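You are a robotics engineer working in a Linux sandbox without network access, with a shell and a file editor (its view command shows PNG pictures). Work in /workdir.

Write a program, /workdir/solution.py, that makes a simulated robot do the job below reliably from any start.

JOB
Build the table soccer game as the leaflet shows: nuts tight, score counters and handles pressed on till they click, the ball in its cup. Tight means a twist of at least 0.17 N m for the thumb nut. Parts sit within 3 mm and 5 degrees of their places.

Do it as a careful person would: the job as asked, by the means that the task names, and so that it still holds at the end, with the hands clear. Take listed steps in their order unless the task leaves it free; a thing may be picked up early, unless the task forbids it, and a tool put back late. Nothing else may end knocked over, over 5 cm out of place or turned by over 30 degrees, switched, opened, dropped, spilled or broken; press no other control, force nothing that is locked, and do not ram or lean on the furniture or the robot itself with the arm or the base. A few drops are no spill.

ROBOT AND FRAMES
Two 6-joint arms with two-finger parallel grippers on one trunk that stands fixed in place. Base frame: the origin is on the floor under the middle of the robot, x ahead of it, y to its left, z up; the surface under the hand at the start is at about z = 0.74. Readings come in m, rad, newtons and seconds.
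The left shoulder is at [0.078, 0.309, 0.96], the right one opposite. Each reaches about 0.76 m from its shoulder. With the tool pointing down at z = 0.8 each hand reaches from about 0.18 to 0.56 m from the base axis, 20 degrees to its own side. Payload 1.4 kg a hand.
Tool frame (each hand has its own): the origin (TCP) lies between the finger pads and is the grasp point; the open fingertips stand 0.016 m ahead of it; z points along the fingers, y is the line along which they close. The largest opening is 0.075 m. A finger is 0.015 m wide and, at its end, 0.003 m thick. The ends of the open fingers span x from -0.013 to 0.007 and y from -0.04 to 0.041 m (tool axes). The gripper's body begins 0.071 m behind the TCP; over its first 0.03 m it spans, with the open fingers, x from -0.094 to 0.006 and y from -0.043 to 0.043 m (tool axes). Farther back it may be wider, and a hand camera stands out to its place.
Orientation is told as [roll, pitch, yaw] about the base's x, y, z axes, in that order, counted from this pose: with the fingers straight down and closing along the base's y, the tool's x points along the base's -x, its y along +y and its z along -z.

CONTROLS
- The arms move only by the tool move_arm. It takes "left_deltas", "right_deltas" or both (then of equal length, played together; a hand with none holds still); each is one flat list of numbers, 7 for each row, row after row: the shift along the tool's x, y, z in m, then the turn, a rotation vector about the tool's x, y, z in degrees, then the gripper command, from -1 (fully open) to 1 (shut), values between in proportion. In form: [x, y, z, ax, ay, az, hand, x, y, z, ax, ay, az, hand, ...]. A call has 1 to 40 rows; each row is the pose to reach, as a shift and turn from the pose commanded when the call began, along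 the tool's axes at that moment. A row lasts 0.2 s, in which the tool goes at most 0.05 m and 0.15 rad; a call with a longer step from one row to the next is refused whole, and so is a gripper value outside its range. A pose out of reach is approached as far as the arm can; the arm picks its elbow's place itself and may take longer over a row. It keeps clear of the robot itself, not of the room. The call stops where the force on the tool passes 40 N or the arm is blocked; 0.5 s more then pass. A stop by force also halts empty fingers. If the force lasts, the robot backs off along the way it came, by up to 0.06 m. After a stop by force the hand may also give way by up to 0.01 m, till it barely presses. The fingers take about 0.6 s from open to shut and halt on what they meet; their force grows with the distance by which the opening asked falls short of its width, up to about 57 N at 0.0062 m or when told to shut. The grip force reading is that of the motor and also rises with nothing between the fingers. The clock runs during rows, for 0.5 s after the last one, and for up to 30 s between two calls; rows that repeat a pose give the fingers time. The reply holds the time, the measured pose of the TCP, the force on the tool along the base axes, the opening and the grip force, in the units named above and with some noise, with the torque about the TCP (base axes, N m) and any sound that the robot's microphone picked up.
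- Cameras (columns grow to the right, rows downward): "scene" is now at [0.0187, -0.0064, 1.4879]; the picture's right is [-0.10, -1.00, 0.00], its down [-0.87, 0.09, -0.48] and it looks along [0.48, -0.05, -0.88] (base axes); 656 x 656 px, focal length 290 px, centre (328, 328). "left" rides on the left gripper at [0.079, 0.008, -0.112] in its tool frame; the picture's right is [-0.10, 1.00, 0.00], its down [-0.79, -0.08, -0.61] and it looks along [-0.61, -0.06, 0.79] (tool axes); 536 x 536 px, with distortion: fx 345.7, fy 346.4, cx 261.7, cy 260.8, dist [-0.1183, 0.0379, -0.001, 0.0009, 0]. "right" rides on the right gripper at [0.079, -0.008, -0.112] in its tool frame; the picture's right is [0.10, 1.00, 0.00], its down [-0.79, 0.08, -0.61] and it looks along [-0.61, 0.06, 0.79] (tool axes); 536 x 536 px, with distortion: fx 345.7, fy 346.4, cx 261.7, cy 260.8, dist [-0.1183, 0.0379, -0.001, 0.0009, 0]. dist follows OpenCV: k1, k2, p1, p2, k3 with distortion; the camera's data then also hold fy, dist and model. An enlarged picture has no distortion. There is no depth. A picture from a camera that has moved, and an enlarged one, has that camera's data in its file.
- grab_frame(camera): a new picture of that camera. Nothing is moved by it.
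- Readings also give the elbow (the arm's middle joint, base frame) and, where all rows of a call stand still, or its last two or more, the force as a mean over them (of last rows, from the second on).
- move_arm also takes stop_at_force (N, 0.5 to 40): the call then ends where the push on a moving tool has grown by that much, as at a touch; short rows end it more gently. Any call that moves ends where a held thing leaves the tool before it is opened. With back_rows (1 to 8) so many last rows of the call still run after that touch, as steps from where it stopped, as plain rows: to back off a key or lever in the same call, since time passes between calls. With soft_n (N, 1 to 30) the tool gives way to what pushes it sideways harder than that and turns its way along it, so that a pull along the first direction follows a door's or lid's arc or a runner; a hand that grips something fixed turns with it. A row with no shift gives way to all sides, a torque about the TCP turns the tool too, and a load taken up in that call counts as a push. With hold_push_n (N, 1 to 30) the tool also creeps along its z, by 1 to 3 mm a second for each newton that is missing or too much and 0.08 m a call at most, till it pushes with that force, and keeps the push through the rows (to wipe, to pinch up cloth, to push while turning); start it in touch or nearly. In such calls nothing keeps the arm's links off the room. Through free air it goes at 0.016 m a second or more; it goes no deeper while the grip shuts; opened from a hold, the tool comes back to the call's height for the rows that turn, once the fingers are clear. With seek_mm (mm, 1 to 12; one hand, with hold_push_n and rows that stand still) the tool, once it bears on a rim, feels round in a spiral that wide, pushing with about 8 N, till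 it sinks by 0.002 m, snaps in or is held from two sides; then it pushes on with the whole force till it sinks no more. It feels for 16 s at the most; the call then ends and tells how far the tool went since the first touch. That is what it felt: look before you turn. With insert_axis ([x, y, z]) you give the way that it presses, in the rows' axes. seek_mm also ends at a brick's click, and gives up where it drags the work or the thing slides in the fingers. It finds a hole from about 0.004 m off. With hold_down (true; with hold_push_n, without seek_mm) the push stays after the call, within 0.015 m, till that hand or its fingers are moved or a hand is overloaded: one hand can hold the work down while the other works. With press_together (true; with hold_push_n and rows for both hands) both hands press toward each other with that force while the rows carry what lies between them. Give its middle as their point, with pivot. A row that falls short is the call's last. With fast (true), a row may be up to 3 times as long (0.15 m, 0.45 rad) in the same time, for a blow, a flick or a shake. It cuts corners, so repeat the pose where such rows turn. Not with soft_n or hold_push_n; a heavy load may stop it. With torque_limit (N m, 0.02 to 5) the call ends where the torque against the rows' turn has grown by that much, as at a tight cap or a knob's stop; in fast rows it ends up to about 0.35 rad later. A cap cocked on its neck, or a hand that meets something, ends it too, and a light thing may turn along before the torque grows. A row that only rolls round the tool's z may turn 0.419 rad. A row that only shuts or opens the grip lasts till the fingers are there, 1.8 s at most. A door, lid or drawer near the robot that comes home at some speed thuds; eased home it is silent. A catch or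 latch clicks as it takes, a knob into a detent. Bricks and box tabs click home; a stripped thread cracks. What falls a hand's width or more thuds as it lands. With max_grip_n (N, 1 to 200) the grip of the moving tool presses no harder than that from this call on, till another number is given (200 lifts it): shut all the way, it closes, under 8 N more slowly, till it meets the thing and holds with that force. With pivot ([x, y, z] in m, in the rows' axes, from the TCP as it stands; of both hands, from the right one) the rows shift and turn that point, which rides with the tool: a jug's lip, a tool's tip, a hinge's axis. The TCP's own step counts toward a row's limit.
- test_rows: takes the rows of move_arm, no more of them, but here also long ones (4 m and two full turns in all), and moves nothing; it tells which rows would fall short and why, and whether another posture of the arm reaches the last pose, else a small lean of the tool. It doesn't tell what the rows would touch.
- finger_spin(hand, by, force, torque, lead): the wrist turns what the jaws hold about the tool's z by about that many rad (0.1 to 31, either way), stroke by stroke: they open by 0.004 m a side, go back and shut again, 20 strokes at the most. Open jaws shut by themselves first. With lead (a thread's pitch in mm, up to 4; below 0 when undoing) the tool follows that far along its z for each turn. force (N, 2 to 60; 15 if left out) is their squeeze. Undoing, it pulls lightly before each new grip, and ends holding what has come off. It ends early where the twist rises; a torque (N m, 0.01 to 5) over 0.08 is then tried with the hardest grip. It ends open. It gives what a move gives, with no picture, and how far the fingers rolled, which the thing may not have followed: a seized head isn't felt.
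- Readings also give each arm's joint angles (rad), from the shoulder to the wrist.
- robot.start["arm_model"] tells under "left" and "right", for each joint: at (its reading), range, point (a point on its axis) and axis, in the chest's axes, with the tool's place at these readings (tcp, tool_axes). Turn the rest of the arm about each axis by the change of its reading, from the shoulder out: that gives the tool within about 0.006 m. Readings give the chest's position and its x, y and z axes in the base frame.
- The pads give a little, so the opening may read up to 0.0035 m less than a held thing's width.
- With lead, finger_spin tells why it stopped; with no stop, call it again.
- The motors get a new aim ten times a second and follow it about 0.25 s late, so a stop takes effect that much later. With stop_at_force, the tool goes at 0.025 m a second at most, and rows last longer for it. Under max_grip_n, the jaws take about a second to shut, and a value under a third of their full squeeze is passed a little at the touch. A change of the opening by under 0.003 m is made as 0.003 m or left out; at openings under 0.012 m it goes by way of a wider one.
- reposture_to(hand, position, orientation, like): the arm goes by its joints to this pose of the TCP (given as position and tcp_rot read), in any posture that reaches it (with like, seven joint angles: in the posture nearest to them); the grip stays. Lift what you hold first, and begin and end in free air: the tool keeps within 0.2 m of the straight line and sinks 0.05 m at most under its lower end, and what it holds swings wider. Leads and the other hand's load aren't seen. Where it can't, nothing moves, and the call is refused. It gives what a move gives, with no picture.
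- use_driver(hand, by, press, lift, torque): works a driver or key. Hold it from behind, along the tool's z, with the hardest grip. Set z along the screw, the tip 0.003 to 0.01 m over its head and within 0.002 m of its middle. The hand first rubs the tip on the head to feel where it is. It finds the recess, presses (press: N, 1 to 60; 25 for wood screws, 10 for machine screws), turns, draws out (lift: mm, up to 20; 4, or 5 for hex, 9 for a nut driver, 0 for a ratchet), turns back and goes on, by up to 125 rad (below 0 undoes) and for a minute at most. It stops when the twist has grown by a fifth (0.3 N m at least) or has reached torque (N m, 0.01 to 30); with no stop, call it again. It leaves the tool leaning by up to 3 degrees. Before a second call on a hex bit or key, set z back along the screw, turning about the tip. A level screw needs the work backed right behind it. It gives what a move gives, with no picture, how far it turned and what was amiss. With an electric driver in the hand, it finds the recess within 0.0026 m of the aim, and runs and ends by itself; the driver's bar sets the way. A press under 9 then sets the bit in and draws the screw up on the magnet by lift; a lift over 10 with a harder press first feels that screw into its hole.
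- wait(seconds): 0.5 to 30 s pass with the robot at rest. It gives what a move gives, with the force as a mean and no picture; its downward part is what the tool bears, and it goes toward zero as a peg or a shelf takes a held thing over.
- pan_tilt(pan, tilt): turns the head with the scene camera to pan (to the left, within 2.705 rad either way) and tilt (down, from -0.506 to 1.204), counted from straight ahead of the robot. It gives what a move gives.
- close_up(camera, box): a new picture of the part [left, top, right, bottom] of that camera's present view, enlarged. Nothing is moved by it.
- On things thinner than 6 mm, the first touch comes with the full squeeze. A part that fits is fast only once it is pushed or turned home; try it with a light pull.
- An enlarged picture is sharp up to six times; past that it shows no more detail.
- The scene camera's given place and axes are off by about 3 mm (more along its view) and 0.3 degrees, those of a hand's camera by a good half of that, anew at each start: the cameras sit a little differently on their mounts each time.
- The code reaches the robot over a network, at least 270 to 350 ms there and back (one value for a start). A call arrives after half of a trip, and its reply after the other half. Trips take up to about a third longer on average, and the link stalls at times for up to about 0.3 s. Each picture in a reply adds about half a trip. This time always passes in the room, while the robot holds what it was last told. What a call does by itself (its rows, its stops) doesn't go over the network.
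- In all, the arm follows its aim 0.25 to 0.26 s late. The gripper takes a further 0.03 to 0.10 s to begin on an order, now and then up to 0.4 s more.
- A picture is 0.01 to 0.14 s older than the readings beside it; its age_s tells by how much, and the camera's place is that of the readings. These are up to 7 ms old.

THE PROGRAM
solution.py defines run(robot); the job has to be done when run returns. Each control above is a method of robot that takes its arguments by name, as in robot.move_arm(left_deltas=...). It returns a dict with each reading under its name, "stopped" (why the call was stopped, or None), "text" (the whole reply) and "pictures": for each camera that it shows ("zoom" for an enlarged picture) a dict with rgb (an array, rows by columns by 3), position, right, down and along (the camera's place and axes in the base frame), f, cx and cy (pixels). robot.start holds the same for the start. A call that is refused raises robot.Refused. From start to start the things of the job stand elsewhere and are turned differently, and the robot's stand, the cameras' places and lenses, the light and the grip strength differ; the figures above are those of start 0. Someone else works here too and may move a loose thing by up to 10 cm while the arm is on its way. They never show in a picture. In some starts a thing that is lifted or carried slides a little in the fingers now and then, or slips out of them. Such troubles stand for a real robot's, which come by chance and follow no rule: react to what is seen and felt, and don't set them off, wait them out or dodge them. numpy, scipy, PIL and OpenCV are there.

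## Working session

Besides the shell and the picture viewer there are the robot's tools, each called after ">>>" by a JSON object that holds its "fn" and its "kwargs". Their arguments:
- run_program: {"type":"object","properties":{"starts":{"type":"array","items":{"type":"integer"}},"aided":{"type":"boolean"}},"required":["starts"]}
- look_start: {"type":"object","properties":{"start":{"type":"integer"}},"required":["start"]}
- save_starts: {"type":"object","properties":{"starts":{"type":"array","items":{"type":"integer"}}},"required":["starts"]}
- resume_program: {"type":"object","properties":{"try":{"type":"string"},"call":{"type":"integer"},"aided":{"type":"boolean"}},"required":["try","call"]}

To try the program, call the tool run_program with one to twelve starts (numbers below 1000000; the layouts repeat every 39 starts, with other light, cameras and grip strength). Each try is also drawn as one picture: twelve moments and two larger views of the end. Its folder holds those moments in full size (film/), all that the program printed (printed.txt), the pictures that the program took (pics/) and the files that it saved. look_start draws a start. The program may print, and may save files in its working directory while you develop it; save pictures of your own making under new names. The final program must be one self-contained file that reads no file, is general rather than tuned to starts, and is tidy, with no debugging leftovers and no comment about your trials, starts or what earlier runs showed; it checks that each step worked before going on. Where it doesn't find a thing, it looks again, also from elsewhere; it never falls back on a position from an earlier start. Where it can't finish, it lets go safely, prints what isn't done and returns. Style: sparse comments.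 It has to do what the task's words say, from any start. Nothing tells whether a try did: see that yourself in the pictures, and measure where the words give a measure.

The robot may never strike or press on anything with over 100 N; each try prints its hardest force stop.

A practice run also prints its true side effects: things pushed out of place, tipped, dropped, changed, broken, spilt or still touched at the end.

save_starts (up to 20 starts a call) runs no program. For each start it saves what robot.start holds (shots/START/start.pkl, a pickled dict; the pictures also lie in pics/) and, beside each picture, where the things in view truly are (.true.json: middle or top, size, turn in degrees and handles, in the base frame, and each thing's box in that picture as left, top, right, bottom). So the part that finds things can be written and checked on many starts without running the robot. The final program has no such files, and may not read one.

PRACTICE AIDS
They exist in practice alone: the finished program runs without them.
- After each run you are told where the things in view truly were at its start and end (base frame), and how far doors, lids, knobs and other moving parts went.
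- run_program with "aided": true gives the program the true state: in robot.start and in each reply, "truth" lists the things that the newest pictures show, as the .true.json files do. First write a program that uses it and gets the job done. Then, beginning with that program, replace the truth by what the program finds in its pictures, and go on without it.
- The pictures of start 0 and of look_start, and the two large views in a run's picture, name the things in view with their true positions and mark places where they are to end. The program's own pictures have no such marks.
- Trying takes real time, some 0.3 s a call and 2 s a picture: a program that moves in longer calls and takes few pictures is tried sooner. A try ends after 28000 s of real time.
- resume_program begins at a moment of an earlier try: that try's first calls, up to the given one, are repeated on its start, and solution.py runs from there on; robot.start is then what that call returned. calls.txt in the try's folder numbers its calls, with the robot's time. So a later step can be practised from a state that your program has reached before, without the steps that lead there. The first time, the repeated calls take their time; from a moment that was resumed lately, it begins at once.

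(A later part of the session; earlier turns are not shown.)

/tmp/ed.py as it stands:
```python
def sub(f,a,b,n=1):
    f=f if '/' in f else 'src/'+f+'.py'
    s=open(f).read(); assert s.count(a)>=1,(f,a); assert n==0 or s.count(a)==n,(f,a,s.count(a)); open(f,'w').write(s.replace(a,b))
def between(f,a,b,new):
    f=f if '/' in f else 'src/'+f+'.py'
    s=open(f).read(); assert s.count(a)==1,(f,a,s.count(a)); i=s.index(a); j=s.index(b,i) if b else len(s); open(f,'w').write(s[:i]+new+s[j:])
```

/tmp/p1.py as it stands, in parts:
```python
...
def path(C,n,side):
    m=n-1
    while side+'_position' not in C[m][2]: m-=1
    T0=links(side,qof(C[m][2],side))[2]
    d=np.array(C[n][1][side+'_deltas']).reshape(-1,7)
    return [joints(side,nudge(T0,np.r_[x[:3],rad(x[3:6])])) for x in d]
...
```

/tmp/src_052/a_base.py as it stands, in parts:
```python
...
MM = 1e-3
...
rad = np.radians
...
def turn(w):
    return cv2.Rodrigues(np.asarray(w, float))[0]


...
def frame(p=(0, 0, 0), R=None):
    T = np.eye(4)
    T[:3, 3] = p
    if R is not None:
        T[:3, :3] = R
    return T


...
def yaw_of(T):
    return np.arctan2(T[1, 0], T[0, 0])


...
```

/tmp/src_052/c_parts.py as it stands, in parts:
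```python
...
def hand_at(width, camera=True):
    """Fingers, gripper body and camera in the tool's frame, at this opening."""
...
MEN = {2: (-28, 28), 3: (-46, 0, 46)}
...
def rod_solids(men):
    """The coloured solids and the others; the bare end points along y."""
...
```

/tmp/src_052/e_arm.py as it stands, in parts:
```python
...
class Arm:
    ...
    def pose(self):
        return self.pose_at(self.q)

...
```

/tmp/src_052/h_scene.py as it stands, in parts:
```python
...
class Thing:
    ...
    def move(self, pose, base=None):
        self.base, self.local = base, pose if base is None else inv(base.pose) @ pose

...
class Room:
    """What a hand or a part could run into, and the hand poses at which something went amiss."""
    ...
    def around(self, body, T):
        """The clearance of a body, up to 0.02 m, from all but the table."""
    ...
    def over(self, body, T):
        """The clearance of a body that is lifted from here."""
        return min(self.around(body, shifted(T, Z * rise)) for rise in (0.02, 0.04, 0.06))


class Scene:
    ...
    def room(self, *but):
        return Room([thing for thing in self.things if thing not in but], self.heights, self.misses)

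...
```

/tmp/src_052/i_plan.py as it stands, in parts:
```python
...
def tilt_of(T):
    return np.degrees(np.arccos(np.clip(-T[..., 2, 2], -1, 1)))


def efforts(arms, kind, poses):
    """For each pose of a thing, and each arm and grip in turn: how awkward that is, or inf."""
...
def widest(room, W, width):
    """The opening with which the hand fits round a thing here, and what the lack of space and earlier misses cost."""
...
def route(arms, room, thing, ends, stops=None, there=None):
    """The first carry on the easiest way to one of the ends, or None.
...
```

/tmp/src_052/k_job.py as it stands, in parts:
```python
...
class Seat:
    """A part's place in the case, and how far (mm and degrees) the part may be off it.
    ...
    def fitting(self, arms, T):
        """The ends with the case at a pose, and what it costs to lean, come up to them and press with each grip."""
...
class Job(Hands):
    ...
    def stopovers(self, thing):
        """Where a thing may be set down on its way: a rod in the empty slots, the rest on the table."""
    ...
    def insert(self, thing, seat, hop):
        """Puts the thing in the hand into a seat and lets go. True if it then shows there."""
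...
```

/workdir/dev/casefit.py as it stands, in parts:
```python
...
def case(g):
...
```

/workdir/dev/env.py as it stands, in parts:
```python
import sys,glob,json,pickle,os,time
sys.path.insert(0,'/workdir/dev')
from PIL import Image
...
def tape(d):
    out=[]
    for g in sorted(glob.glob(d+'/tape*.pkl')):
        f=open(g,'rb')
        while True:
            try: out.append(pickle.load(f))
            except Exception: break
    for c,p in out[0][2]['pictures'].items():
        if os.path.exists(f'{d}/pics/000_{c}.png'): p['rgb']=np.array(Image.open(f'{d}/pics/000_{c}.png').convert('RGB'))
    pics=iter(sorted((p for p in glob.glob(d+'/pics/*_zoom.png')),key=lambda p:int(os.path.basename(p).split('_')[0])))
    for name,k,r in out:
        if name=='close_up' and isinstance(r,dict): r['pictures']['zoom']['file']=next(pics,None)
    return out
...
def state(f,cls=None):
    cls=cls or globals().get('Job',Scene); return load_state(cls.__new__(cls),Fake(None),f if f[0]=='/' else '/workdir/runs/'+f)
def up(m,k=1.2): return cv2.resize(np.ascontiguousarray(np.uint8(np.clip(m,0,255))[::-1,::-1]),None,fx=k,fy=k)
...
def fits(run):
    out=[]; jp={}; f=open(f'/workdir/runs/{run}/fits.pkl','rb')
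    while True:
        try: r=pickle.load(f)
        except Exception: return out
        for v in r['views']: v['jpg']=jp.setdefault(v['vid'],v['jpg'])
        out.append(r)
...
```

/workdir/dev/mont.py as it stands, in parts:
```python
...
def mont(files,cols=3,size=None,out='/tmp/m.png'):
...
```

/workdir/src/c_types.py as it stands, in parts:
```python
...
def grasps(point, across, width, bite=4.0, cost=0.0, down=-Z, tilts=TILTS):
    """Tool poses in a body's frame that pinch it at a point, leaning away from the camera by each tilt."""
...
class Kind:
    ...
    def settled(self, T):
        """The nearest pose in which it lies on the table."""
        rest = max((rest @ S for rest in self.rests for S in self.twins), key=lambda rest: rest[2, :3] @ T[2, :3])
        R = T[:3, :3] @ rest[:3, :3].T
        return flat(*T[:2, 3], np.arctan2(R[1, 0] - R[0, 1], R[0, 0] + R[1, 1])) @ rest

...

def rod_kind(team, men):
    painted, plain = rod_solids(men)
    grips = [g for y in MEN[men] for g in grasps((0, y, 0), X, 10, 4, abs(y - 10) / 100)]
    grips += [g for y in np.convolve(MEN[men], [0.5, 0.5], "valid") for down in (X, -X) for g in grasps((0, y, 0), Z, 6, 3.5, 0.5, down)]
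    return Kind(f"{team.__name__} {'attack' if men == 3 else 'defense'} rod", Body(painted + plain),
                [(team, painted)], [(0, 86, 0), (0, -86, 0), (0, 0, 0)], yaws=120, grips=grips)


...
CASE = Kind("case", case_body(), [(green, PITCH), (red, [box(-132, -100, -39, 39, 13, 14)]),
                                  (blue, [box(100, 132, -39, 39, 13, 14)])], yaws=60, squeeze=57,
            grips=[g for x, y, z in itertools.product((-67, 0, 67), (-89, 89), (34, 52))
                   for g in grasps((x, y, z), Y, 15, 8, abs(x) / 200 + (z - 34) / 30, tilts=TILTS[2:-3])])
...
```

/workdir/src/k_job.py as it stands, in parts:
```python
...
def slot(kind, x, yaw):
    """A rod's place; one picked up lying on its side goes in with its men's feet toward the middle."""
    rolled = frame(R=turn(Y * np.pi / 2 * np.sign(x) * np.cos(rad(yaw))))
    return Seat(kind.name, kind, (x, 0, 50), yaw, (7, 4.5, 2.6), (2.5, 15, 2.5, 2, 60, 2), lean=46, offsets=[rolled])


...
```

View /tmp/m.png

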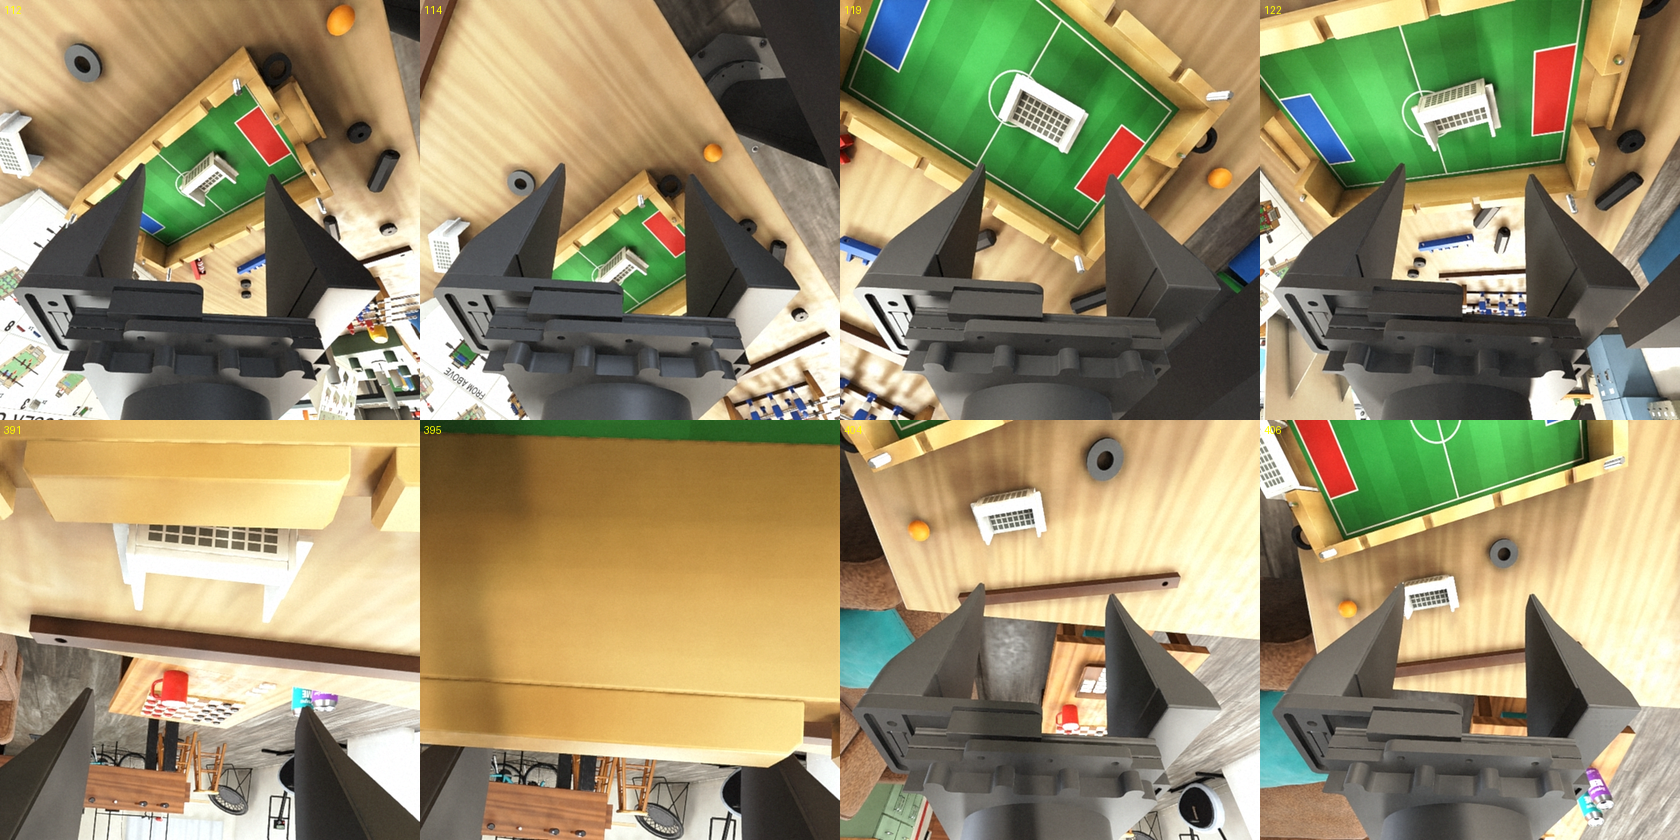

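```bash
cd /workdir; for s in 121 123 125; do echo == $s; grep -n -i "TEST\|TROUBLE\|DONE\|found .* rod\|offer" runs/052_start$s/log.txt | cut -c1-150 | awk 'NR<60' ; done
```

```text
== 121
54:[103 206s] DONE goal
68:[140 279s]   offer goal [ 613.29 -356.49  760.  ] 11 0.43 0.17 False
69:[148 297s]   offer goal [ 613.11 -356.51  760.  ] 12 0.39 0.16 False
70:[158 318s]   offer goal [ 613.11 -356.51  760.  ] 12 0.39 0.16 False
76:[170 349s]   offer goal [ 612.85 -356.17  760.  ] 11 0.43 0.07 False
77:[178 366s]   offer goal [ 612.75 -356.18  760.  ] 12 0.39 0.06 False
78:[188 388s]   offer goal [ 612.75 -356.18  760.  ] 12 0.39 0.06 False
79:[203 426s]   offer goal [ 612.75 -356.18  760.  ] 12 0.39 0.06 False
80:[203 426s]   offer goal [ 612.75 -356.18  760.  ] 12 0.39 0.06 False
92:[220 482s] TEST DROP goal 7 of 13 [ 549.06 -327.28  826.24]
93:[225 488s] TROUBLE the goal was dropped
94:[231 496s]   offer goal [ 543.58 -339.43  760.  ] 50 0.42 0.42 False
106:[245 535s] TEST DROP goal 21 of 39 [ 520.27 -225.52  869.48]
107:[249 539s] TROUBLE the goal was dropped
108:[265 569s]   offer goal [ 706.32 -305.29  755.  ] 27 0.57 0.57 False
118:[277 604s] TEST DROP goal 5 of 40 [ 658.01 -342.55  791.6 ]
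119:[282 609s] TROUBLE the goal was dropped
120:[290 623s]   offer goal [ 695.5  -304.94  755.  ] 30 0.55 0.55 False
173:[372 791s] DONE goal
181:[383 820s] TEST DROP red attack rod 9 of 34 [509.13 331.35 890.4 ]
182:[385 823s] TROUBLE the red attack rod was dropped
183:[401 851s]   offer red attack rod [444.57 450.01 797.69] 108 0.17 0.17 False
184:[409 874s]   offer red attack rod [444.94 449.77 797.72] 107 0.25 0.25 False
186:[413 889s] found red attack rod [445.8  447.83 800.86] 107 0.25
189:[421 909s] TROUBLE it cannot be brought to its place
210:[469 1016s] TROUBLE it cannot be brought to its place
222:[503 1086s] TROUBLE it cannot be brought to its place
234:[537 1156s] TROUBLE it cannot be brought to its place
246:[568 1221s] TROUBLE it cannot be brought to its place
267:[618 1328s] TROUBLE it cannot be brought to its place
279:[652 1399s] TROUBLE it cannot be brought to its place
293:[688 1472s] TROUBLE it cannot be brought to its place
343:[744 1587s] DONE blue defense rod
352:[755 1618s] TEST DROP blue attack rod 12 of 29 [495.05  67.44 900.44]
353:[758 1621s] TROUBLE the blue attack rod was dropped
354:[766 1633s]   offer blue attack rod [478.31  82.75 742.65] 114 0.4 0.4 False
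356:[770 1645s] found blue attack rod [478.81  84.46 744.91] 69 0.4
390:[815 1747s] TEST DROP blue attack rod 28 of 50 [ 365.14 -193.19  891.41]
391:[817 1749s] TROUBLE the blue attack rod was dropped
392:[831 1773s]   offer blue attack rod [ 379.67 -216.43  780.72] 95 0.3 0.3 True
394:[835 1782s] found blue attack rod [ 379.87 -215.67  780.81] 92 0.3
396:[837 1786s] TROUBLE it cannot be brought to its place
402:[846 1806s]   offer handle [341.64  79.24 750.01] 14 0.61 0.61 False
412:[871 1858s] TROUBLE it cannot be brought to its place
423:[899 1916s] TROUBLE it cannot be brought to its place
434:[927 1974s] TROUBLE it cannot be brought to its place
455:[973 2069s] TROUBLE it cannot be brought to its place
466:[1001 2119s] TROUBLE it cannot be brought to its place
479:[1030 2184s] TROUBLE it cannot be brought to its place
490:[1042 2212s] TEST DROP side rail 12 of 24 [ 461.88 -132.99  889.07]
491:[1044 2214s] TROUBLE the side rail was dropped
492:[1054 2228s]   offer side rail [ 468.33 -262.04  749.  ] 25 0.4 0.4 False
493:[1054 2228s]   offer side rail [ 468.52 -259.44  746.  ] 25 0.17 0.17 False
494:[1060 2240s]   offer side rail [ 467.97 -261.74  749.  ] 25 0.51 0.51 False
532:[1102 2320s] DONE side rail
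541:[1123 2364s]   offer side rail [ 449.76 -253.52  749.  ] 24 0.52 0.52 False
548:[1182 2517s] TROUBLE a side rail was not found
550:[1193 2543s]   offer side rail [ 483.55 -264.18  749.  ] 32 0.25 0.25 False
551:[1193 2543s]   offer side rail [ 543.59 -226.74  749.  ] 32 0.16 0.16 False
== 123
43:[89 205s] DONE goal
64:[139 311s] TEST DROP goal 6 of 43 [ 420.23 -490.61  864.13]
65:[143 315s] TROUBLE the goal was dropped
66:[149 325s]   offer goal [ 321.91 -481.22  760.  ] 54 0.55 0.55 False
79:[163 364s] TEST DROP goal 10 of 46 [ 371.84 -460.54  869.3 ]
81:[167 369s] TROUBLE the goal was dropped
82:[206 451s] TROUBLE a goal was not found
93:[273 633s] TROUBLE a goal was not found
95:[313 732s] TROUBLE a goal was not found
106:[378 903s] TROUBLE a goal was not found
108:[418 1000s] TROUBLE a goal was not found
119:[482 1165s] TROUBLE a goal was not found
185:[620 1512s] TROUBLE it did not go in
186:[623 1520s] TEST DROP red attack rod 16 of 24 [504.97  77.81 817.88]
187:[625 1522s] TROUBLE the red attack rod was dropped
188:[633 1534s]   offer red attack rod [534.87  67.03 746.17] 62 0.25 0.25 False
190:[637 1552s] found red attack rod [537.32  67.26 743.89] 35 0.25
199:[652 1593s] TEST DROP red attack rod 11 of 22 [ 491.08 -104.61  876.47]
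200:[654 1596s] TROUBLE the red attack rod was dropped
201:[671 1640s]   offer red attack rod [519.26 -24.41 791.6 ] -146 0.1 0.1 False
202:[671 1640s]   offer red attack rod [538.33 -64.89 802.66] 25 0.1 0.1 True
203:[677 1663s]   offer red attack rod [519.26 -24.41 791.6 ] -146 0.1 0.1 False
204:[677 1663s]   offer red attack rod [538.33 -64.89 802.66] 25 0.1 0.1 True
205:[684 1685s]   offer red attack rod [519.26 -24.41 791.6 ] -146 0.1 0.1 False
206:[684 1685s]   offer red attack rod [538.33 -64.89 802.66] 25 0.1 0.1 True
207:[689 1705s]   offer red attack rod [519.26 -24.41 791.6 ] -146 0.1 0.1 False
208:[689 1705s]   offer red attack rod [538.33 -64.89 802.66] 25 0.1 0.1 True
209:[698 1732s]   offer red attack rod [519.26 -24.41 791.6 ] -146 0.1 0.1 False
210:[698 1732s]   offer red attack rod [538.33 -64.89 802.66] 25 0.1 0.1 True
211:[698 1732s]   offer red attack rod [519.26 -24.41 791.6 ] -146 0.1 0.1 False
213:[703 1765s] found red attack rod [521.75 -22.13 786.95] -153 0.1
228:[731 1845s]   offer handle [618.89  23.21 750.01] 5 0.5 0.5 False
244:[770 1931s] TEST DROP red attack rod 6 of 27 [422.58 170.91 850.65]
245:[772 1934s] TROUBLE the red attack rod was dropped
246:[780 1945s]   offer red attack rod [351.98 225.58 775.6 ] -173 0.34 0.34 False
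247:[786 1959s]   offer red attack rod [351.98 225.58 775.6 ] -173 0.36 0.36 False
248:[786 1959s] found red attack rod [351.98 225.58 775.6 ] -173 0.36
276:[816 2032s] DONE red attack rod
285:[828 2068s] TEST DROP red defense rod 19 of 33 [ 459.36 -106.9   889.05]
286:[831 2071s] TROUBLE the red defense rod was dropped
287:[842 2092s]   offer red defense rod [489.65 -37.73 791.97] 23 0.32 0.32 True
288:[848 2109s]   offer red defense rod [490.17 -38.61 791.24] 22 0.31 0.31 True
290:[852 2125s] found red defense rod [489.24 -36.82 792.88] 23 0.31
292:[854 2130s] TROUBLE it cannot be brought to its place
303:[883 2189s] TROUBLE it cannot be brought to its place
394:[986 2409s] TROUBLE it did not go in
465:[1077 2609s] TROUBLE it did not go in
538:[1170 2812s] TROUBLE it did not go in
560:[1219 2932s]   offer red score counter [620.88 -66.48 746.9 ] 51 0.59 0.59 False
573:[1243 2989s]   offer red score counter [605.22 -46.89 746.9 ] 51 0.55 0.55 False
584:[1266 3051s]   offer red score counter [566.97  -4.17 746.9 ] 50 0.39 0.39 False
600:    self.complete(min((seat for seat in step if not seat.done), key=urgency))
== 125
52:[100 216s] DONE goal
75:[145 315s] TEST DROP goal 9 of 35 [ 514.28 -289.43  873.3 ]
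76:[149 320s] TROUBLE the goal was dropped
77:[157 332s]   offer goal [ 547.79 -301.11  755.  ] 125 0.34 0.34 False
88:[170 362s] TEST DROP goal 6 of 22 [ 543.55 -307.62  852.67]
89:[175 367s] TROUBLE the goal was dropped
90:[183 378s]   offer goal [ 552.63 -295.71  755.  ] 150 0.36 0.36 False
111:[222 456s]   offer goal [ 547.97 -357.19  755.  ] -180 0.56 0.56 False
147:[265 556s] DONE goal
155:[276 584s] TEST DROP red attack rod 6 of 35 [518.63 397.6  876.01]
156:[278 587s] TROUBLE the red attack rod was dropped
157:[286 598s]   offer red attack rod [460.4  483.05 782.33] 108 0.19 0.19 True
158:[294 618s]   offer red attack rod [460.16 483.18 782.47] 108 0.16 0.16 True
159:[302 638s]   offer red attack rod [460.16 483.18 782.47] 108 0.16 0.16 True
160:[310 658s]   offer red attack rod [460.16 483.18 782.47] 108 0.16 0.16 True
162:[314 678s] found red attack rod [459.4  481.82 784.03] 108 0.16
189:[347 746s] DONE red attack rod
198:[357 778s] TEST DROP red defense rod 20 of 36 [422.9  -59.78 890.79]
199:[359 780s] TROUBLE the red defense rod was dropped
200:[367 791s]   offer red defense rod [467.09 -43.88 748.04] 49 0.24 0.24 False
201:[367 791s]   offer red defense rod [466.96 -43.76 746.17] -111 0.23 0.23 False
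202:[367 791s]   offer red defense rod [465.71 -41.54 751.51] -144 0.13 0.13 False
203:[367 791s]   offer red defense rod [466.04 -38.84 754.5 ] 54 0.12 0.12 False
204:[376 817s]   offer red defense rod [467.38 -44.55 746.17] -111 0.26 0.26 False
206:[380 834s] found red defense rod [466.59 -43.44 747.61] -118 0.26
216:[394 875s] TEST DROP red defense rod 10 of 24 [ 374.47 -126.14  884.87]
217:[397 878s] TROUBLE the red defense rod was dropped
218:[405 889s]   offer red defense rod [ 415.21 -108.17  796.05] 13 0.26 0.26 True
220:[409 899s] found red defense rod [ 415.39 -109.99  799.35] 13 0.26
231:[424 936s] TEST DROP red defense rod 7 of 21 [ 355.92 -139.75  906.14]
232:[426 938s] TROUBLE the red defense rod was dropped
233:[477 1084s] TROUBLE a red defense rod was not found
235:[525 1238s] TROUBLE a red defense rod was not found
252:[610 1490s] TROUBLE a red defense rod was not found
254:[658 1640s] TROUBLE a red defense rod was not found
339:[756 1857s] TROUBLE it did not go in
410:[837 2016s] DONE blue defense rod
453:[889 2131s] DONE blue attack rod
486:[925 2204s] TROUBLE it did not go in
487:[928 2209s] TEST DROP side rail 9 of 23 [ 434.25 -278.77  872.72]
488:[930 2211s] TROUBLE the side rail was dropped
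489:[938 2222s]   offer side rail [ 403.45 -176.27  802.27] 5 0.2 0.2 True
490:[938 2222s]   offer side rail [ 403.35 -176.72  803.  ] 5 0.19 0.19 True
491:[944 2237s]   offer side rail [ 405.8  -176.49  804.63] 6 0.27 0.27 True
501:[961 2280s] TEST DROP side rail 4 of 41 [440.91 168.68 815.09]
502:[963 2282s] TROUBLE the side rail was dropped
503:[971 2294s]   offer side rail [438.   178.48 746.  ] 164 0.47 0.47 False
525:[1013 2396s] TEST DROP side rail 13 of 22 [404.94 -61.08 887.2 ]
526:[1015 2399s] TROUBLE the side rail was dropped
527:[1024 2414s]   offer side rail [413.78 -21.52 751.99] 15 0.27 0.27 False
529:[1028 2425s]   offer side rail [413.86 -20.21 743.66] 14 0.26 0.04 False
530:[1028 2425s]   offer side rail [402.14 -30.82 790.81] 16 0.2 0.2 False
531:[1028 2425s]   offer side rail [332.46 -45.64 777.12] 14 0.13 0.13 False
532:[1028 2425s]   offer side rail [260.46 -65.48 780.99] 15 0.09 0.09 False
533:[1036 2443s]   offer side rail [411.62 -27.84 785.88] 16 0.21 0.21 False
535:[1040 2457s]   offer side rail [389.23 -36.04 809.46] 16 0.19 0.19 False
536:[1040 2457s]   offer side rail [413.84 -19.81 744.23] 14 0.27 0.04 False
537:[1040 2457s]   offer side rail [413.87 -20.93 746.  ] 14 0.26 0.04 False
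538:[1050 2478s]   offer side rail [392.87 -30.17 767.69] 13 0.15 0.15 False
```

```bash
cd /workdir; cat > /tmp/pn.py <<'E'
import sys; sys.path.insert(0,'/workdir/dev')
from env import *
ims=[]
for a in sys.argv[2:]:
    run,ns=a.split(':'); ns=list(map(int,ns.split(',')))
    T=tape('/workdir/runs/'+run); n=0
    for name,k,r in T[1:]:
        if isinstance(r,str): continue
        n+=1
        if n in ns and name=='close_up':
            im=np.array(Image.open(r['pictures']['zoom']['file']).convert('RGB')); im=np.uint8(255*(im/255.)**0.85)
            cv2.putText(im,f'{run[-3:]} {n}',(5,30),0,1,(255,255,0),2); ims.append(im)
mont(ims,4,int(sys.argv[1]))
E
cat dev/mont.py; python3 /tmp/pn.py 420 052_start121:411,413,833,835 052_start122:524,526 052_start123:850,852 052_start125:430,432,434,436
```

```text
import sys
from PIL import Image, ImageDraw
def mont(files,cols=3,size=None,out='/tmp/m.png'):
    ims=[Image.open(f).convert('RGB') if isinstance(f,str) else Image.fromarray(f) for f in files]
    if size: ims=[im.resize((size,int(size*im.height/im.width)),Image.LANCZOS) for im in ims]
    w=max(i.width for i in ims);h=max(i.height for i in ims)
    W=Image.new('RGB',(w*min(cols,len(ims)),h*((len(ims)+cols-1)//cols)))
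    for i,im in enumerate(ims):
        if isinstance(files[i],str): ImageDraw.Draw(im).text((3,3),files[i].split('/')[-1],fill=(255,255,0))
        W.paste(im,((i%cols)*w,(i//cols)*h))
    W.save(out)
if __name__=='__main__':
    mont(sys.argv[3:],int(sys.argv[1]),int(sys.argv[2]) or None)
```

View /tmp/m.png

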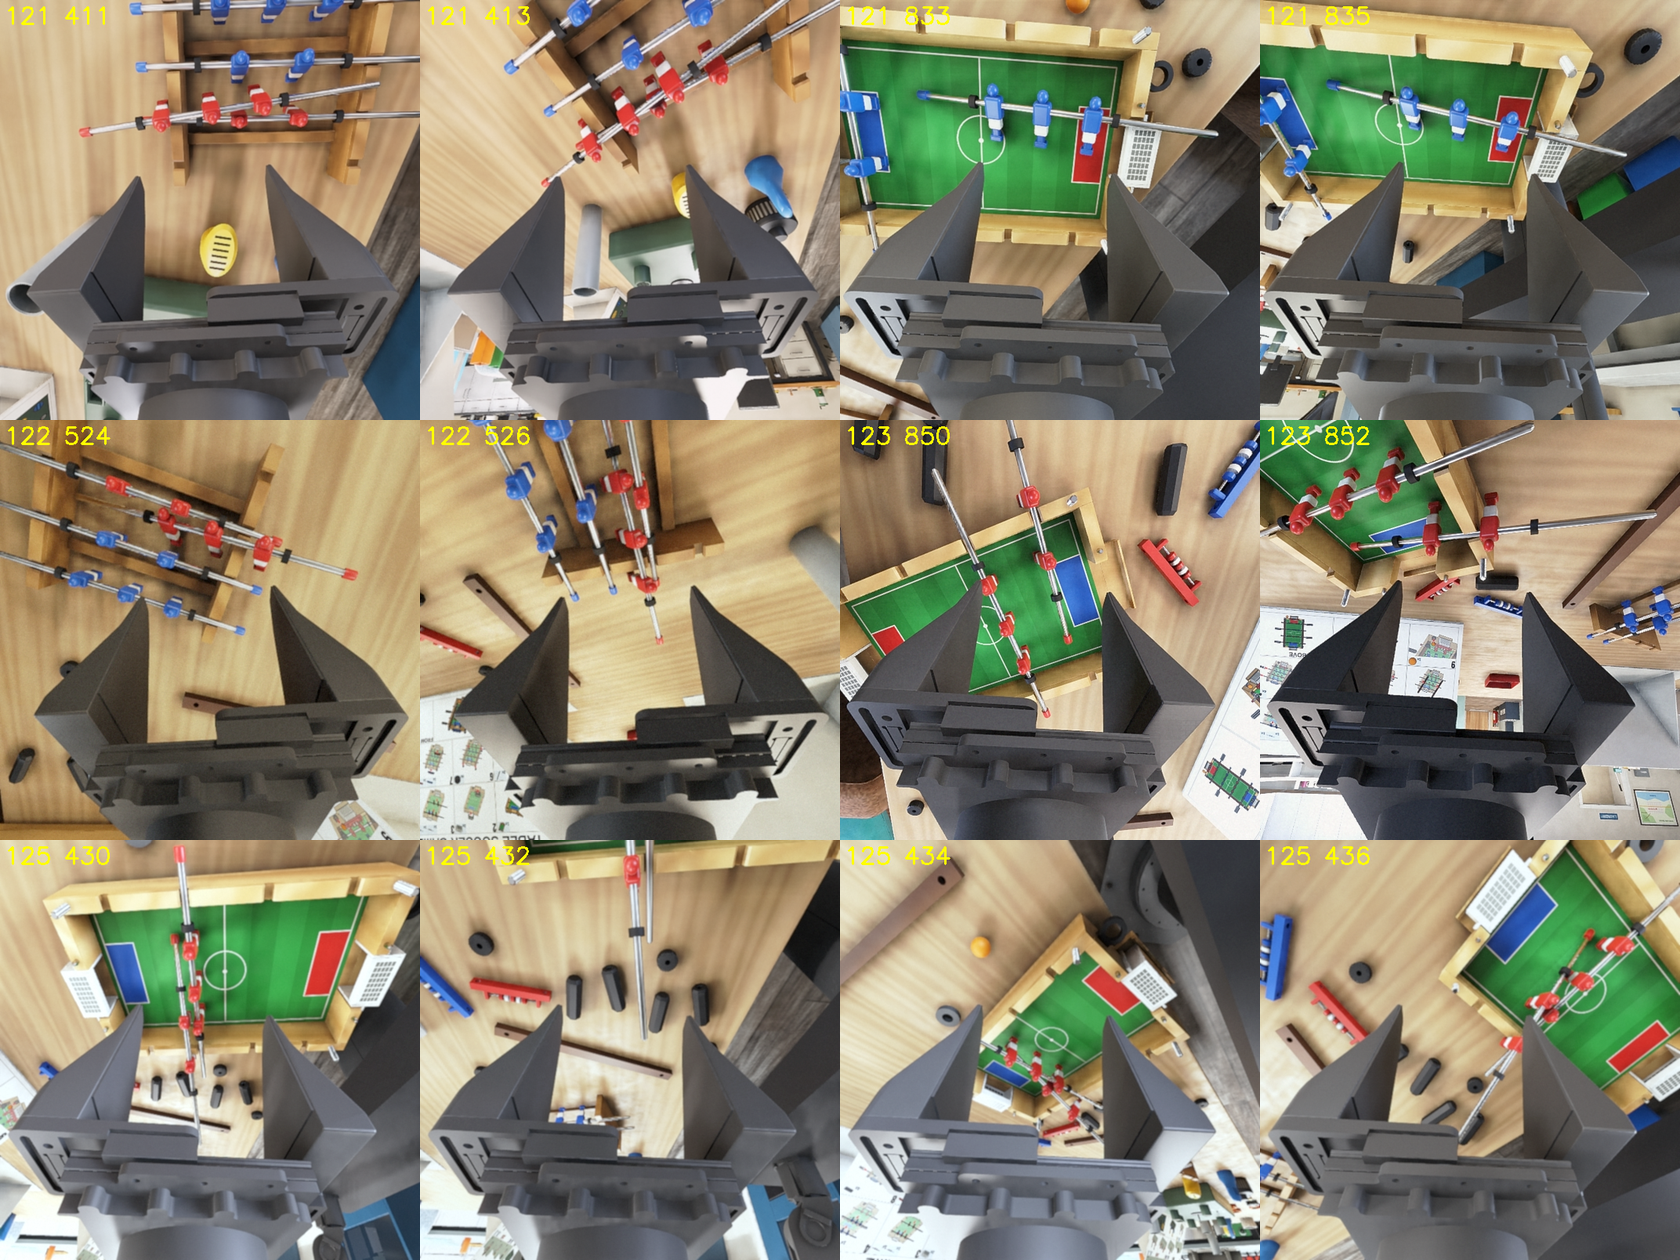

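```bash
cd /workdir; cat dev/ck.py | head -60; cat dev/x8.py; ls runs/052_start12[1239] | grep state | tr '\n' ' '; cat > /tmp/g1.py <<'E'
import sys; sys.path.insert(0,'/workdir/dev')
from env import *
np.set_printoptions(precision=2,suppress=True,linewidth=200)
def last(run,kind,n): return [r for r in fits(run) if r['kind']==kind and r['n']<=n][-1]['pose']
cases=[('052_start121','state0372','red attack rod',413,'',1,1),('052_start121','state0744','blue attack rod',835,'case',2,0),('052_start122','state0459','red attack rod',526,'',1,1),
       ('052_start123','state0816','red defense rod',852,'case',1,0),('052_start129','state0305','red score counter',348,'case',5,0)]
for run,st,kind,n,base,step,i in cases:
    S=state(f'{run}/{st}.pkl'); S.case.move(last(run,'case',n+(2 if 'counter' in kind else 0)))
    th=[t for t in S.things if t.kind.name==kind][0]; th.move(last(run,kind,n),S.case if base else None)
    seat=S.steps[step][i]; assert seat.kind is th.kind
    print(run,kind,th.pose[:3,3]*1000,'up',th.pose[2,:3],'case',S.case.pose[:2,3]*1000,np.degrees(yaw_of(S.case.pose)))
    c=efforts(S.arms,th.kind,th.pose[None])[0]; room=S.room(th); ok=np.flatnonzero(np.isfinite(c))
    free=[g for g in ok if widest(room,th.pose@th.kind.grasps[g%len(th.kind.grasps)],th.kind.widths[g%len(th.kind.grasps)])[0]]
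    print('  grips',len(c),'reachable',len(ok),'free',len(free))
    t=time.time(); slots,stops=S.stopovers(th); hop=route(S.arms,room,th,seat.fitting(S.arms,CASE.settled(S.case.pose)),stops); print('  hop',hop and (hop.arm.side,hop.stop,round(float(hop.cost),1),hop.grasp[:3,3]*1000,hop.width),round(time.time()-t,1))
E
OMP_NUM_THREADS=1 python3 /tmp/g1.py
```

```text
# ======================== dev checkpoints
import os, sys
def _named():
    g = globals(); out = {}
    for k in [*LOOSE, *RODS, CASE, RACK]: out['K' + k.name] = k; out['B' + k.name] = k.body
    out['KFULL'] = FULL_RACK; out['BFULL'] = FULL_RACK.body
    for n in ('Thing', 'Scene', 'Arm', 'Calibration', 'View', 'Body', 'Hands', 'Planner', 'Job', 'Seat', 'Hop'):
        if n in g: out['C' + n] = g[n]
    return out
def save_state(S, name, album=False):
    ids = {id(v): k for k, v in _named().items()}; ids[id(S.left.robot)] = 'robot'
    class P(pickle.Pickler):
        def persistent_id(s, o): return ids.get(id(o))
    keep = S.album
    if not album: S.album = []
    with open(name, 'wb') as f: P(f).dump({k: v for k, v in S.__dict__.items() if not callable(v)})
    S.album = keep
def load_state(S, robot, name):
    names = dict(_named(), robot=robot)
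    class U(pickle.Unpickler):
        def persistent_load(s, k): return names[k]
    S.__dict__.update(U(open(name, 'rb')).load()); return S
def checkpoint(S, album=False):
    t = _TAPE[0]
    try: save_state(S, f'state{t.n:04d}.pkl', album); log('CHECKPOINT', t.n)
    except Exception as e: log('CHECKPOINT FAILED', e)


_measure = Hands.measure
def _logged_measure(self, thing, views, spread, T=None):
    T0 = thing.pose if T is None else T
    found = _measure(self, thing, views, spread, T)
    t = _TAPE[0]
    if t is not None and t.f:
        vs = []
        for v in views:
            new = not hasattr(v, 'vid')
            if new: v.vid = (t.n, id(v))
            vs.append(dict(vid=v.vid, pose=v.pose, f=v.f, centre=v.centre, width=v.arm.width, tool=v.arm.pose_at(v.q),
                           jpg=cv2.imencode('.jpg', v.image[..., ::-1], [1, 96])[1] if new else None))
        with open('fits.pkl', 'ab') as f:
            pickle.dump(dict(n=t.n, kind=thing.kind.name, views=vs, T0=T0, spread=spread, pose=found.pose, score=found.score,
                             others=[(o.kind.name, o.pose) for o in self.things if o is not thing]), f)
    return found
Hands.measure = _logged_measure


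# ======================== dev scenarios
class Cap(BaseException): pass
RISK, _rng, _P = {}, [None], [0.0]
_travel = Scene.travel
def _dropping(self, arm, T, rest=2, alone=True):
    if _TAPE[0].t > CAP: raise Cap()
    load = self.load(arm)
    key = load and next((k for k in RISK if k in load.kind.name and RISK[k] > 0), None)
    if key and alone and arm.exact and _rng[0].random() < _P[0]:
        self.park(self.other(arm))
        RISK[key] -= 1
        def cut(path, rest=1, **o):
            del arm.follow
            k = int(_rng[0].integers(4, 12) if _rng[0].random() < 0.5 else _rng[0].integers(4, max(len(path) - 5, 6)))
            k = min(k, len(path) - 3, 32)
            rows = arm.rows
            def opened(aims):
                r = np.array(rows(aims)).reshape(-1, 7); r[-3:, 6] = 1 - 2 * min(arm.width + 0.016, OPEN) / OPEN
                return r.ravel().tolist()
            arm.rows = opened
            try: arm.follow(path[:k + 3], rest=0)
            finally: del arm.rows
            log('TEST DROP', load.kind.name, k, 'of', len(path), load.pose[:3, 3] * 1000)
            return False
        arm.follow = cut
    return _travel(self, arm, T, rest, alone)
Scene.travel = _dropping


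def run(robot):
    robot = Tape(robot)
    S = Job(robot)
    start = int(os.getcwd().split('start')[-1])
    steps, drops, _P[0], light = PLANS.get(start, (range(8), {}, 0, False))
    _rng[0] = np.random.default_rng(start)
    ball = drops.pop('ball', 0); RISK.update(drops)
    S.steps = [S.steps[i][:1] if light and i in (4, 5, 6) else S.steps[i] for i in steps]
    if light: S.screw = S.clamp = S.centre = lambda seat: None
    try:
        S.survey(); checkpoint(S, True)
        for step in S.steps:
            t0 = robot.t
            if light: S.overdue = lambda: robot.t > t0 + STEP_CAP
            if step[0].kind is BALL: RISK['ball'] = ball
            try: S.work_through(step)
            except Exception as e:
                log('GAVE UP', e, '' if isinstance(e, Trouble) else traceback.format_exc()); print('GAVE UP', repr(e)); checkpoint(S)
                if not GO_ON: break
                try: S.regroup()
                except Trouble: pass
        S.finish()
        log('END', [s.name for s in S.seats() if not s.done]); print('not done:', [s.name for s in S.seats() if not s.done])
    except (Exception, Cap):
        log(traceback.format_exc()); print(traceback.format_exc()[-300:]); checkpoint(S)
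state0076.pkl state0103.pkl state0372.pkl state0688.pkl state0744.pkl state1030.pkl state1102.pkl state1365.pkl state0061.pkl state0091.pkl state0459.pkl state0793.pkl state0853.pkl state0964.pkl state1046.pkl state1104.pkl state0061.pkl state0089.pkl state0482.pkl state0816.pkl state0883.pkl state1286.pkl state0068.pkl state0118.pkl state0187.pkl state0251.pkl state0279.pkl state0305.pkl state0626.pkl state0741.pkl state0879.pkl 052_start121 red attack rod [445.8  447.83 800.86] up [-0.43 -0.04  0.9 ] case [ 382.54 -171.53] 32.86397849014382
  grips 232 reachable 0 free 0
  hop None 0.1
052_start121 blue attack rod [ 379.87 -215.67  780.81] up [0.9  0.21 0.39] case [ 416.89 -154.74] 31.76554192165376
  grips 232 reachable 0 free 0
  hop None 0.0
052_start122 red attack rod [483.64 427.11 773.3 ] up [ 0.41 -0.15  0.9 ] case [ 359.28 -159.43] 11.491956135918583
  grips 232 reachable 0 free 0
  hop None 0.1
052_start123 red defense rod [489.24 -36.82 792.88] up [-0.25  0.1   0.96] case [ 434.39 -149.51] 26.45727805180586
  grips 164 reachable 3 free 0
  hop None 0.1Traceback (most recent call last):
  File "/tmp/g1.py", line 10, in <module>
    seat=S.steps[step][i]; assert seat.kind is th.kind
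                                  ^^^^^^^^^^^^^^^^^^^^
AssertionError
```

```bash
cd /workdir; python3 - <<'E'
import sys; sys.path.insert(0,'/tmp')
from ed import *
sub('c_types','''def rod_kind(team, men):
    painted, plain = rod_solids(men)
''','''def rod_kind(team, men):
    """It is gripped by a man, or by the shaft where it lies rolled over."""
    painted, plain = rod_solids(men)
''')
sub('c_types','''    grips += [g for y in np.convolve(MEN[men], [0.5, 0.5], "valid") for down in (X, -X) for g in grasps((0, y, 0), Z, 6, 3.5, 0.5, down)]
''','''    for y, roll in itertools.product((-23, 23) if men == 3 else (-47, 0, 47), range(-90, 91, 30)):
        across, _, up = turn(Y * rad(roll)).T
        grips += grasps((0, y, 0), across, 6, 3.5, 2 + abs(y - 10) / 40, -up)
''')
sub('k_job','''    """A rod's place; one picked up lying on its side goes in with its men's feet toward the middle."""
    rolled = frame(R=turn(Y * np.pi / 2 * np.sign(x) * np.cos(rad(yaw))))
    return Seat(kind.name, kind, (x, 0, 50), yaw, (7, 4.5, 2.6), (2.5, 15, 2.5, 2, 60, 2), lean=46, offsets=[rolled])''',
'''    """A rod's place. It may go in rolled over, but right on its side only with its men's feet toward the middle."""
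    rolled = [frame(R=turn(Y * rad(roll) * np.sign(x) * np.cos(rad(yaw)))) for roll in (-60, -30, 30, 60, 90)]
    return Seat(kind.name, kind, (x, 0, 50), yaw, (7, 4.5, 2.6), (2.5, 15, 2.5, 2, 60, 2), lean=46, offsets=rolled)''')
E
sed -i 's/    seat=S.steps\[step\]\[i\]; assert seat.kind is th.kind/    seat=[s for st in Job(Fake(tape("\/workdir\/runs\/"+run)[0][2])).steps for s in st if s.kind is th.kind][0]/' /tmp/g1.py; OMP_NUM_THREADS=1 python3 /tmp/g1.py
```

```text
052_start121 red attack rod [445.8  447.83 800.86] up [-0.43 -0.04  0.9 ] case [ 382.54 -171.53] 32.86397849014382
  grips 400 reachable 6 free 3
route red attack rod 1 hops 15.6 left 42 checks [ 411.1  -153.08] tilts 38.0 35.0
  hop ('left', np.int64(-3), 15.6, array([ -5.38, -15.46,   9.31]), np.float64(0.006)) 0.2
052_start121 blue attack rod [ 379.87 -215.67  780.81] up [0.9  0.21 0.39] case [ 416.89 -154.74] 31.76554192165376
  grips 400 reachable 10 free 10
route blue attack rod 1 hops 10.7 right 10 checks [ 387.98 -172.64] tilts 8.0 7.0
  hop ('right', np.int64(-5), 10.7, array([10.93, 28.21,  6.31]), np.float64(0.006)) 0.1
052_start122 red attack rod [483.64 427.11 773.3 ] up [ 0.41 -0.15  0.9 ] case [ 359.28 -159.43] 11.491956135918583
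  grips 400 reachable 6 free 0
  hop None 0.2
052_start123 red defense rod [489.24 -36.82 792.88] up [-0.25  0.1   0.96] case [ 434.39 -149.51] 26.45727805180586
  grips 544 reachable 38 free 20
route red defense rod 1 hops 14.3 right 96 checks [ 344.86 -194.07] tilts 16.0 0.0
  hop ('right', np.int64(-4), 14.3, array([-6.25, 42.  , 10.83]), np.float64(0.006)) 0.2
052_start129 red score counter [ 317.41 -136.66  781.28] up [ 0.07 -0.35  0.93] case [ 451.3  -122.05] 17.88735466952459
  grips 204 reachable 14 free 0
  hop None 0.5
```

```bash
cd /workdir; cat >> /tmp/g1.py <<'E'
    if not free:
        for g in ok:
            G=th.kind.grasps[g%len(th.kind.grasps)]; w=th.kind.widths[g%len(th.kind.grasps)]; W=th.pose@G; h=hand_at(round(w/MM)+6)
            print('    ',g,G[:3,3]*1000,round(w*1000),tilt_of(W).round(),round(room.around(h,W)*1000,1),round(room.over(h,W)*1000,1),[(t.kind.name,round(Room([t],S.heights*0,[]).around(h,W)*1000,1)) for t in S.things if t is not th and Room([t],S.heights*0,[]).around(h,W)<0.0015])
E
OMP_NUM_THREADS=1 python3 /tmp/g1.py | grep -v route
```

```text
052_start121 red attack rod [445.8  447.83 800.86] up [-0.43 -0.04  0.9 ] case [ 382.54 -171.53] 32.86397849014382
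  grips 400 reachable 6 free 3
  hop ('left', np.int64(-3), 15.6, array([ -5.38, -15.46,   9.31]), np.float64(0.006)) 0.2
052_start121 blue attack rod [ 379.87 -215.67  780.81] up [0.9  0.21 0.39] case [ 416.89 -154.74] 31.76554192165376
  grips 400 reachable 10 free 10
  hop ('right', np.int64(-5), 10.7, array([10.93, 28.21,  6.31]), np.float64(0.006)) 0.1
052_start122 red attack rod [483.64 427.11 773.3 ] up [ 0.41 -0.15  0.9 ] case [ 359.28 -159.43] 11.491956135918583
  grips 400 reachable 6 free 0
  hop None 0.2
     106 [  5.38 -15.46   9.31] 6 44.0 -5.4 3.5 [('rack', np.float64(-5.4)), ('red defense rod', np.float64(-3.7))]
     107 [  5.92 -17.24  10.26] 6 34.0 -5.2 3.4 [('rack', np.float64(-5.2)), ('red defense rod', np.float64(-3.6))]
     108 [  6.24 -17.57  10.8 ] 6 24.0 -5.4 3.0 [('rack', np.float64(-5.4)), ('red defense rod', np.float64(-3.6))]
     172 [ 5.38 30.54  9.31] 6 44.0 -6.5 -4.1 [('rack', np.float64(1.2)), ('red defense rod', np.float64(-6.5))]
     173 [ 5.92 28.76 10.26] 6 34.0 -6.2 -1.7 [('red defense rod', np.float64(-6.2))]
     174 [ 6.24 28.43 10.8 ] 6 24.0 -6.4 -0.8 [('red defense rod', np.float64(-6.4))]
052_start123 red defense rod [489.24 -36.82 792.88] up [-0.25  0.1   0.96] case [ 434.39 -149.51] 26.45727805180586
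  grips 544 reachable 38 free 20
  hop ('right', np.int64(-4), 14.3, array([-6.25, 42.  , 10.83]), np.float64(0.006)) 0.2
052_start129 red score counter [ 317.41 -136.66  781.28] up [ 0.07 -0.35  0.93] case [ 451.3  -122.05] 17.88735466952459
  grips 204 reachable 14 free 0
  hop None 0.5
     12 [ 0.   -9.9  15.23] 14 24.0 -4.1 3.5 [('case', np.float64(-4.1))]
     13 [ 0.   -7.54 16.75] 14 15.0 -4.6 3.9 [('case', np.float64(-4.6))]
     102 [ 0.    9.9  15.23] 14 66.0 -3.4 4.3 [('case', np.float64(-3.4))]
     103 [ 0.    7.54 16.75] 14 56.0 -3.2 4.6 [('case', np.float64(-3.2))]
     104 [ 0.    5.76 17.85] 14 46.0 -3.3 4.0 [('case', np.float64(-3.3))]
     105 [ 0.    5.43 18.47] 14 36.0 -3.2 3.4 [('case', np.float64(-3.2))]
     106 [ 0.    5.21 18.62] 14 28.0 -3.2 3.0 [('case', np.float64(-3.2))]
     107 [ 0.   5.  18.5] 14 21.0 -3.2 3.1 [('case', np.float64(-3.2)), ('red defense rod', np.float64(1.1))]
     108 [ 0.    4.71 19.84] 14 14.0 -3.5 4.2 [('case', np.float64(-3.5)), ('red defense rod', np.float64(-0.2))]
     109 [ 0.    4.23 21.06] 14 7.0 -3.2 4.2 [('case', np.float64(-3.2)), ('red defense rod', np.float64(-1.2))]
     110 [ 0.    3.63 21.83] 14 4.0 -3.6 3.8 [('case', np.float64(-3.6)), ('red defense rod', np.float64(-2.1))]
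     111 [ 0.    2.94 22.26] 14 8.0 -3.3 3.8 [('case', np.float64(-3.3)), ('red defense rod', np.float64(-2.8)), ('thumb nut', np.float64(0.4))]
     112 [ 0.    1.35 22.45] 14 13.0 -3.2 3.6 [('case', np.float64(-3.2)), ('red defense rod', np.float64(-3.2)), ('thumb nut', np.float64(-1.1))]
     113 [ 0.   -0.05 22.5 ] 14 17.0 -3.5 3.5 [('case', np.float64(-3.2)), ('red defense rod', np.float64(-3.5)), ('thumb nut', np.float64(-2.2))]
```

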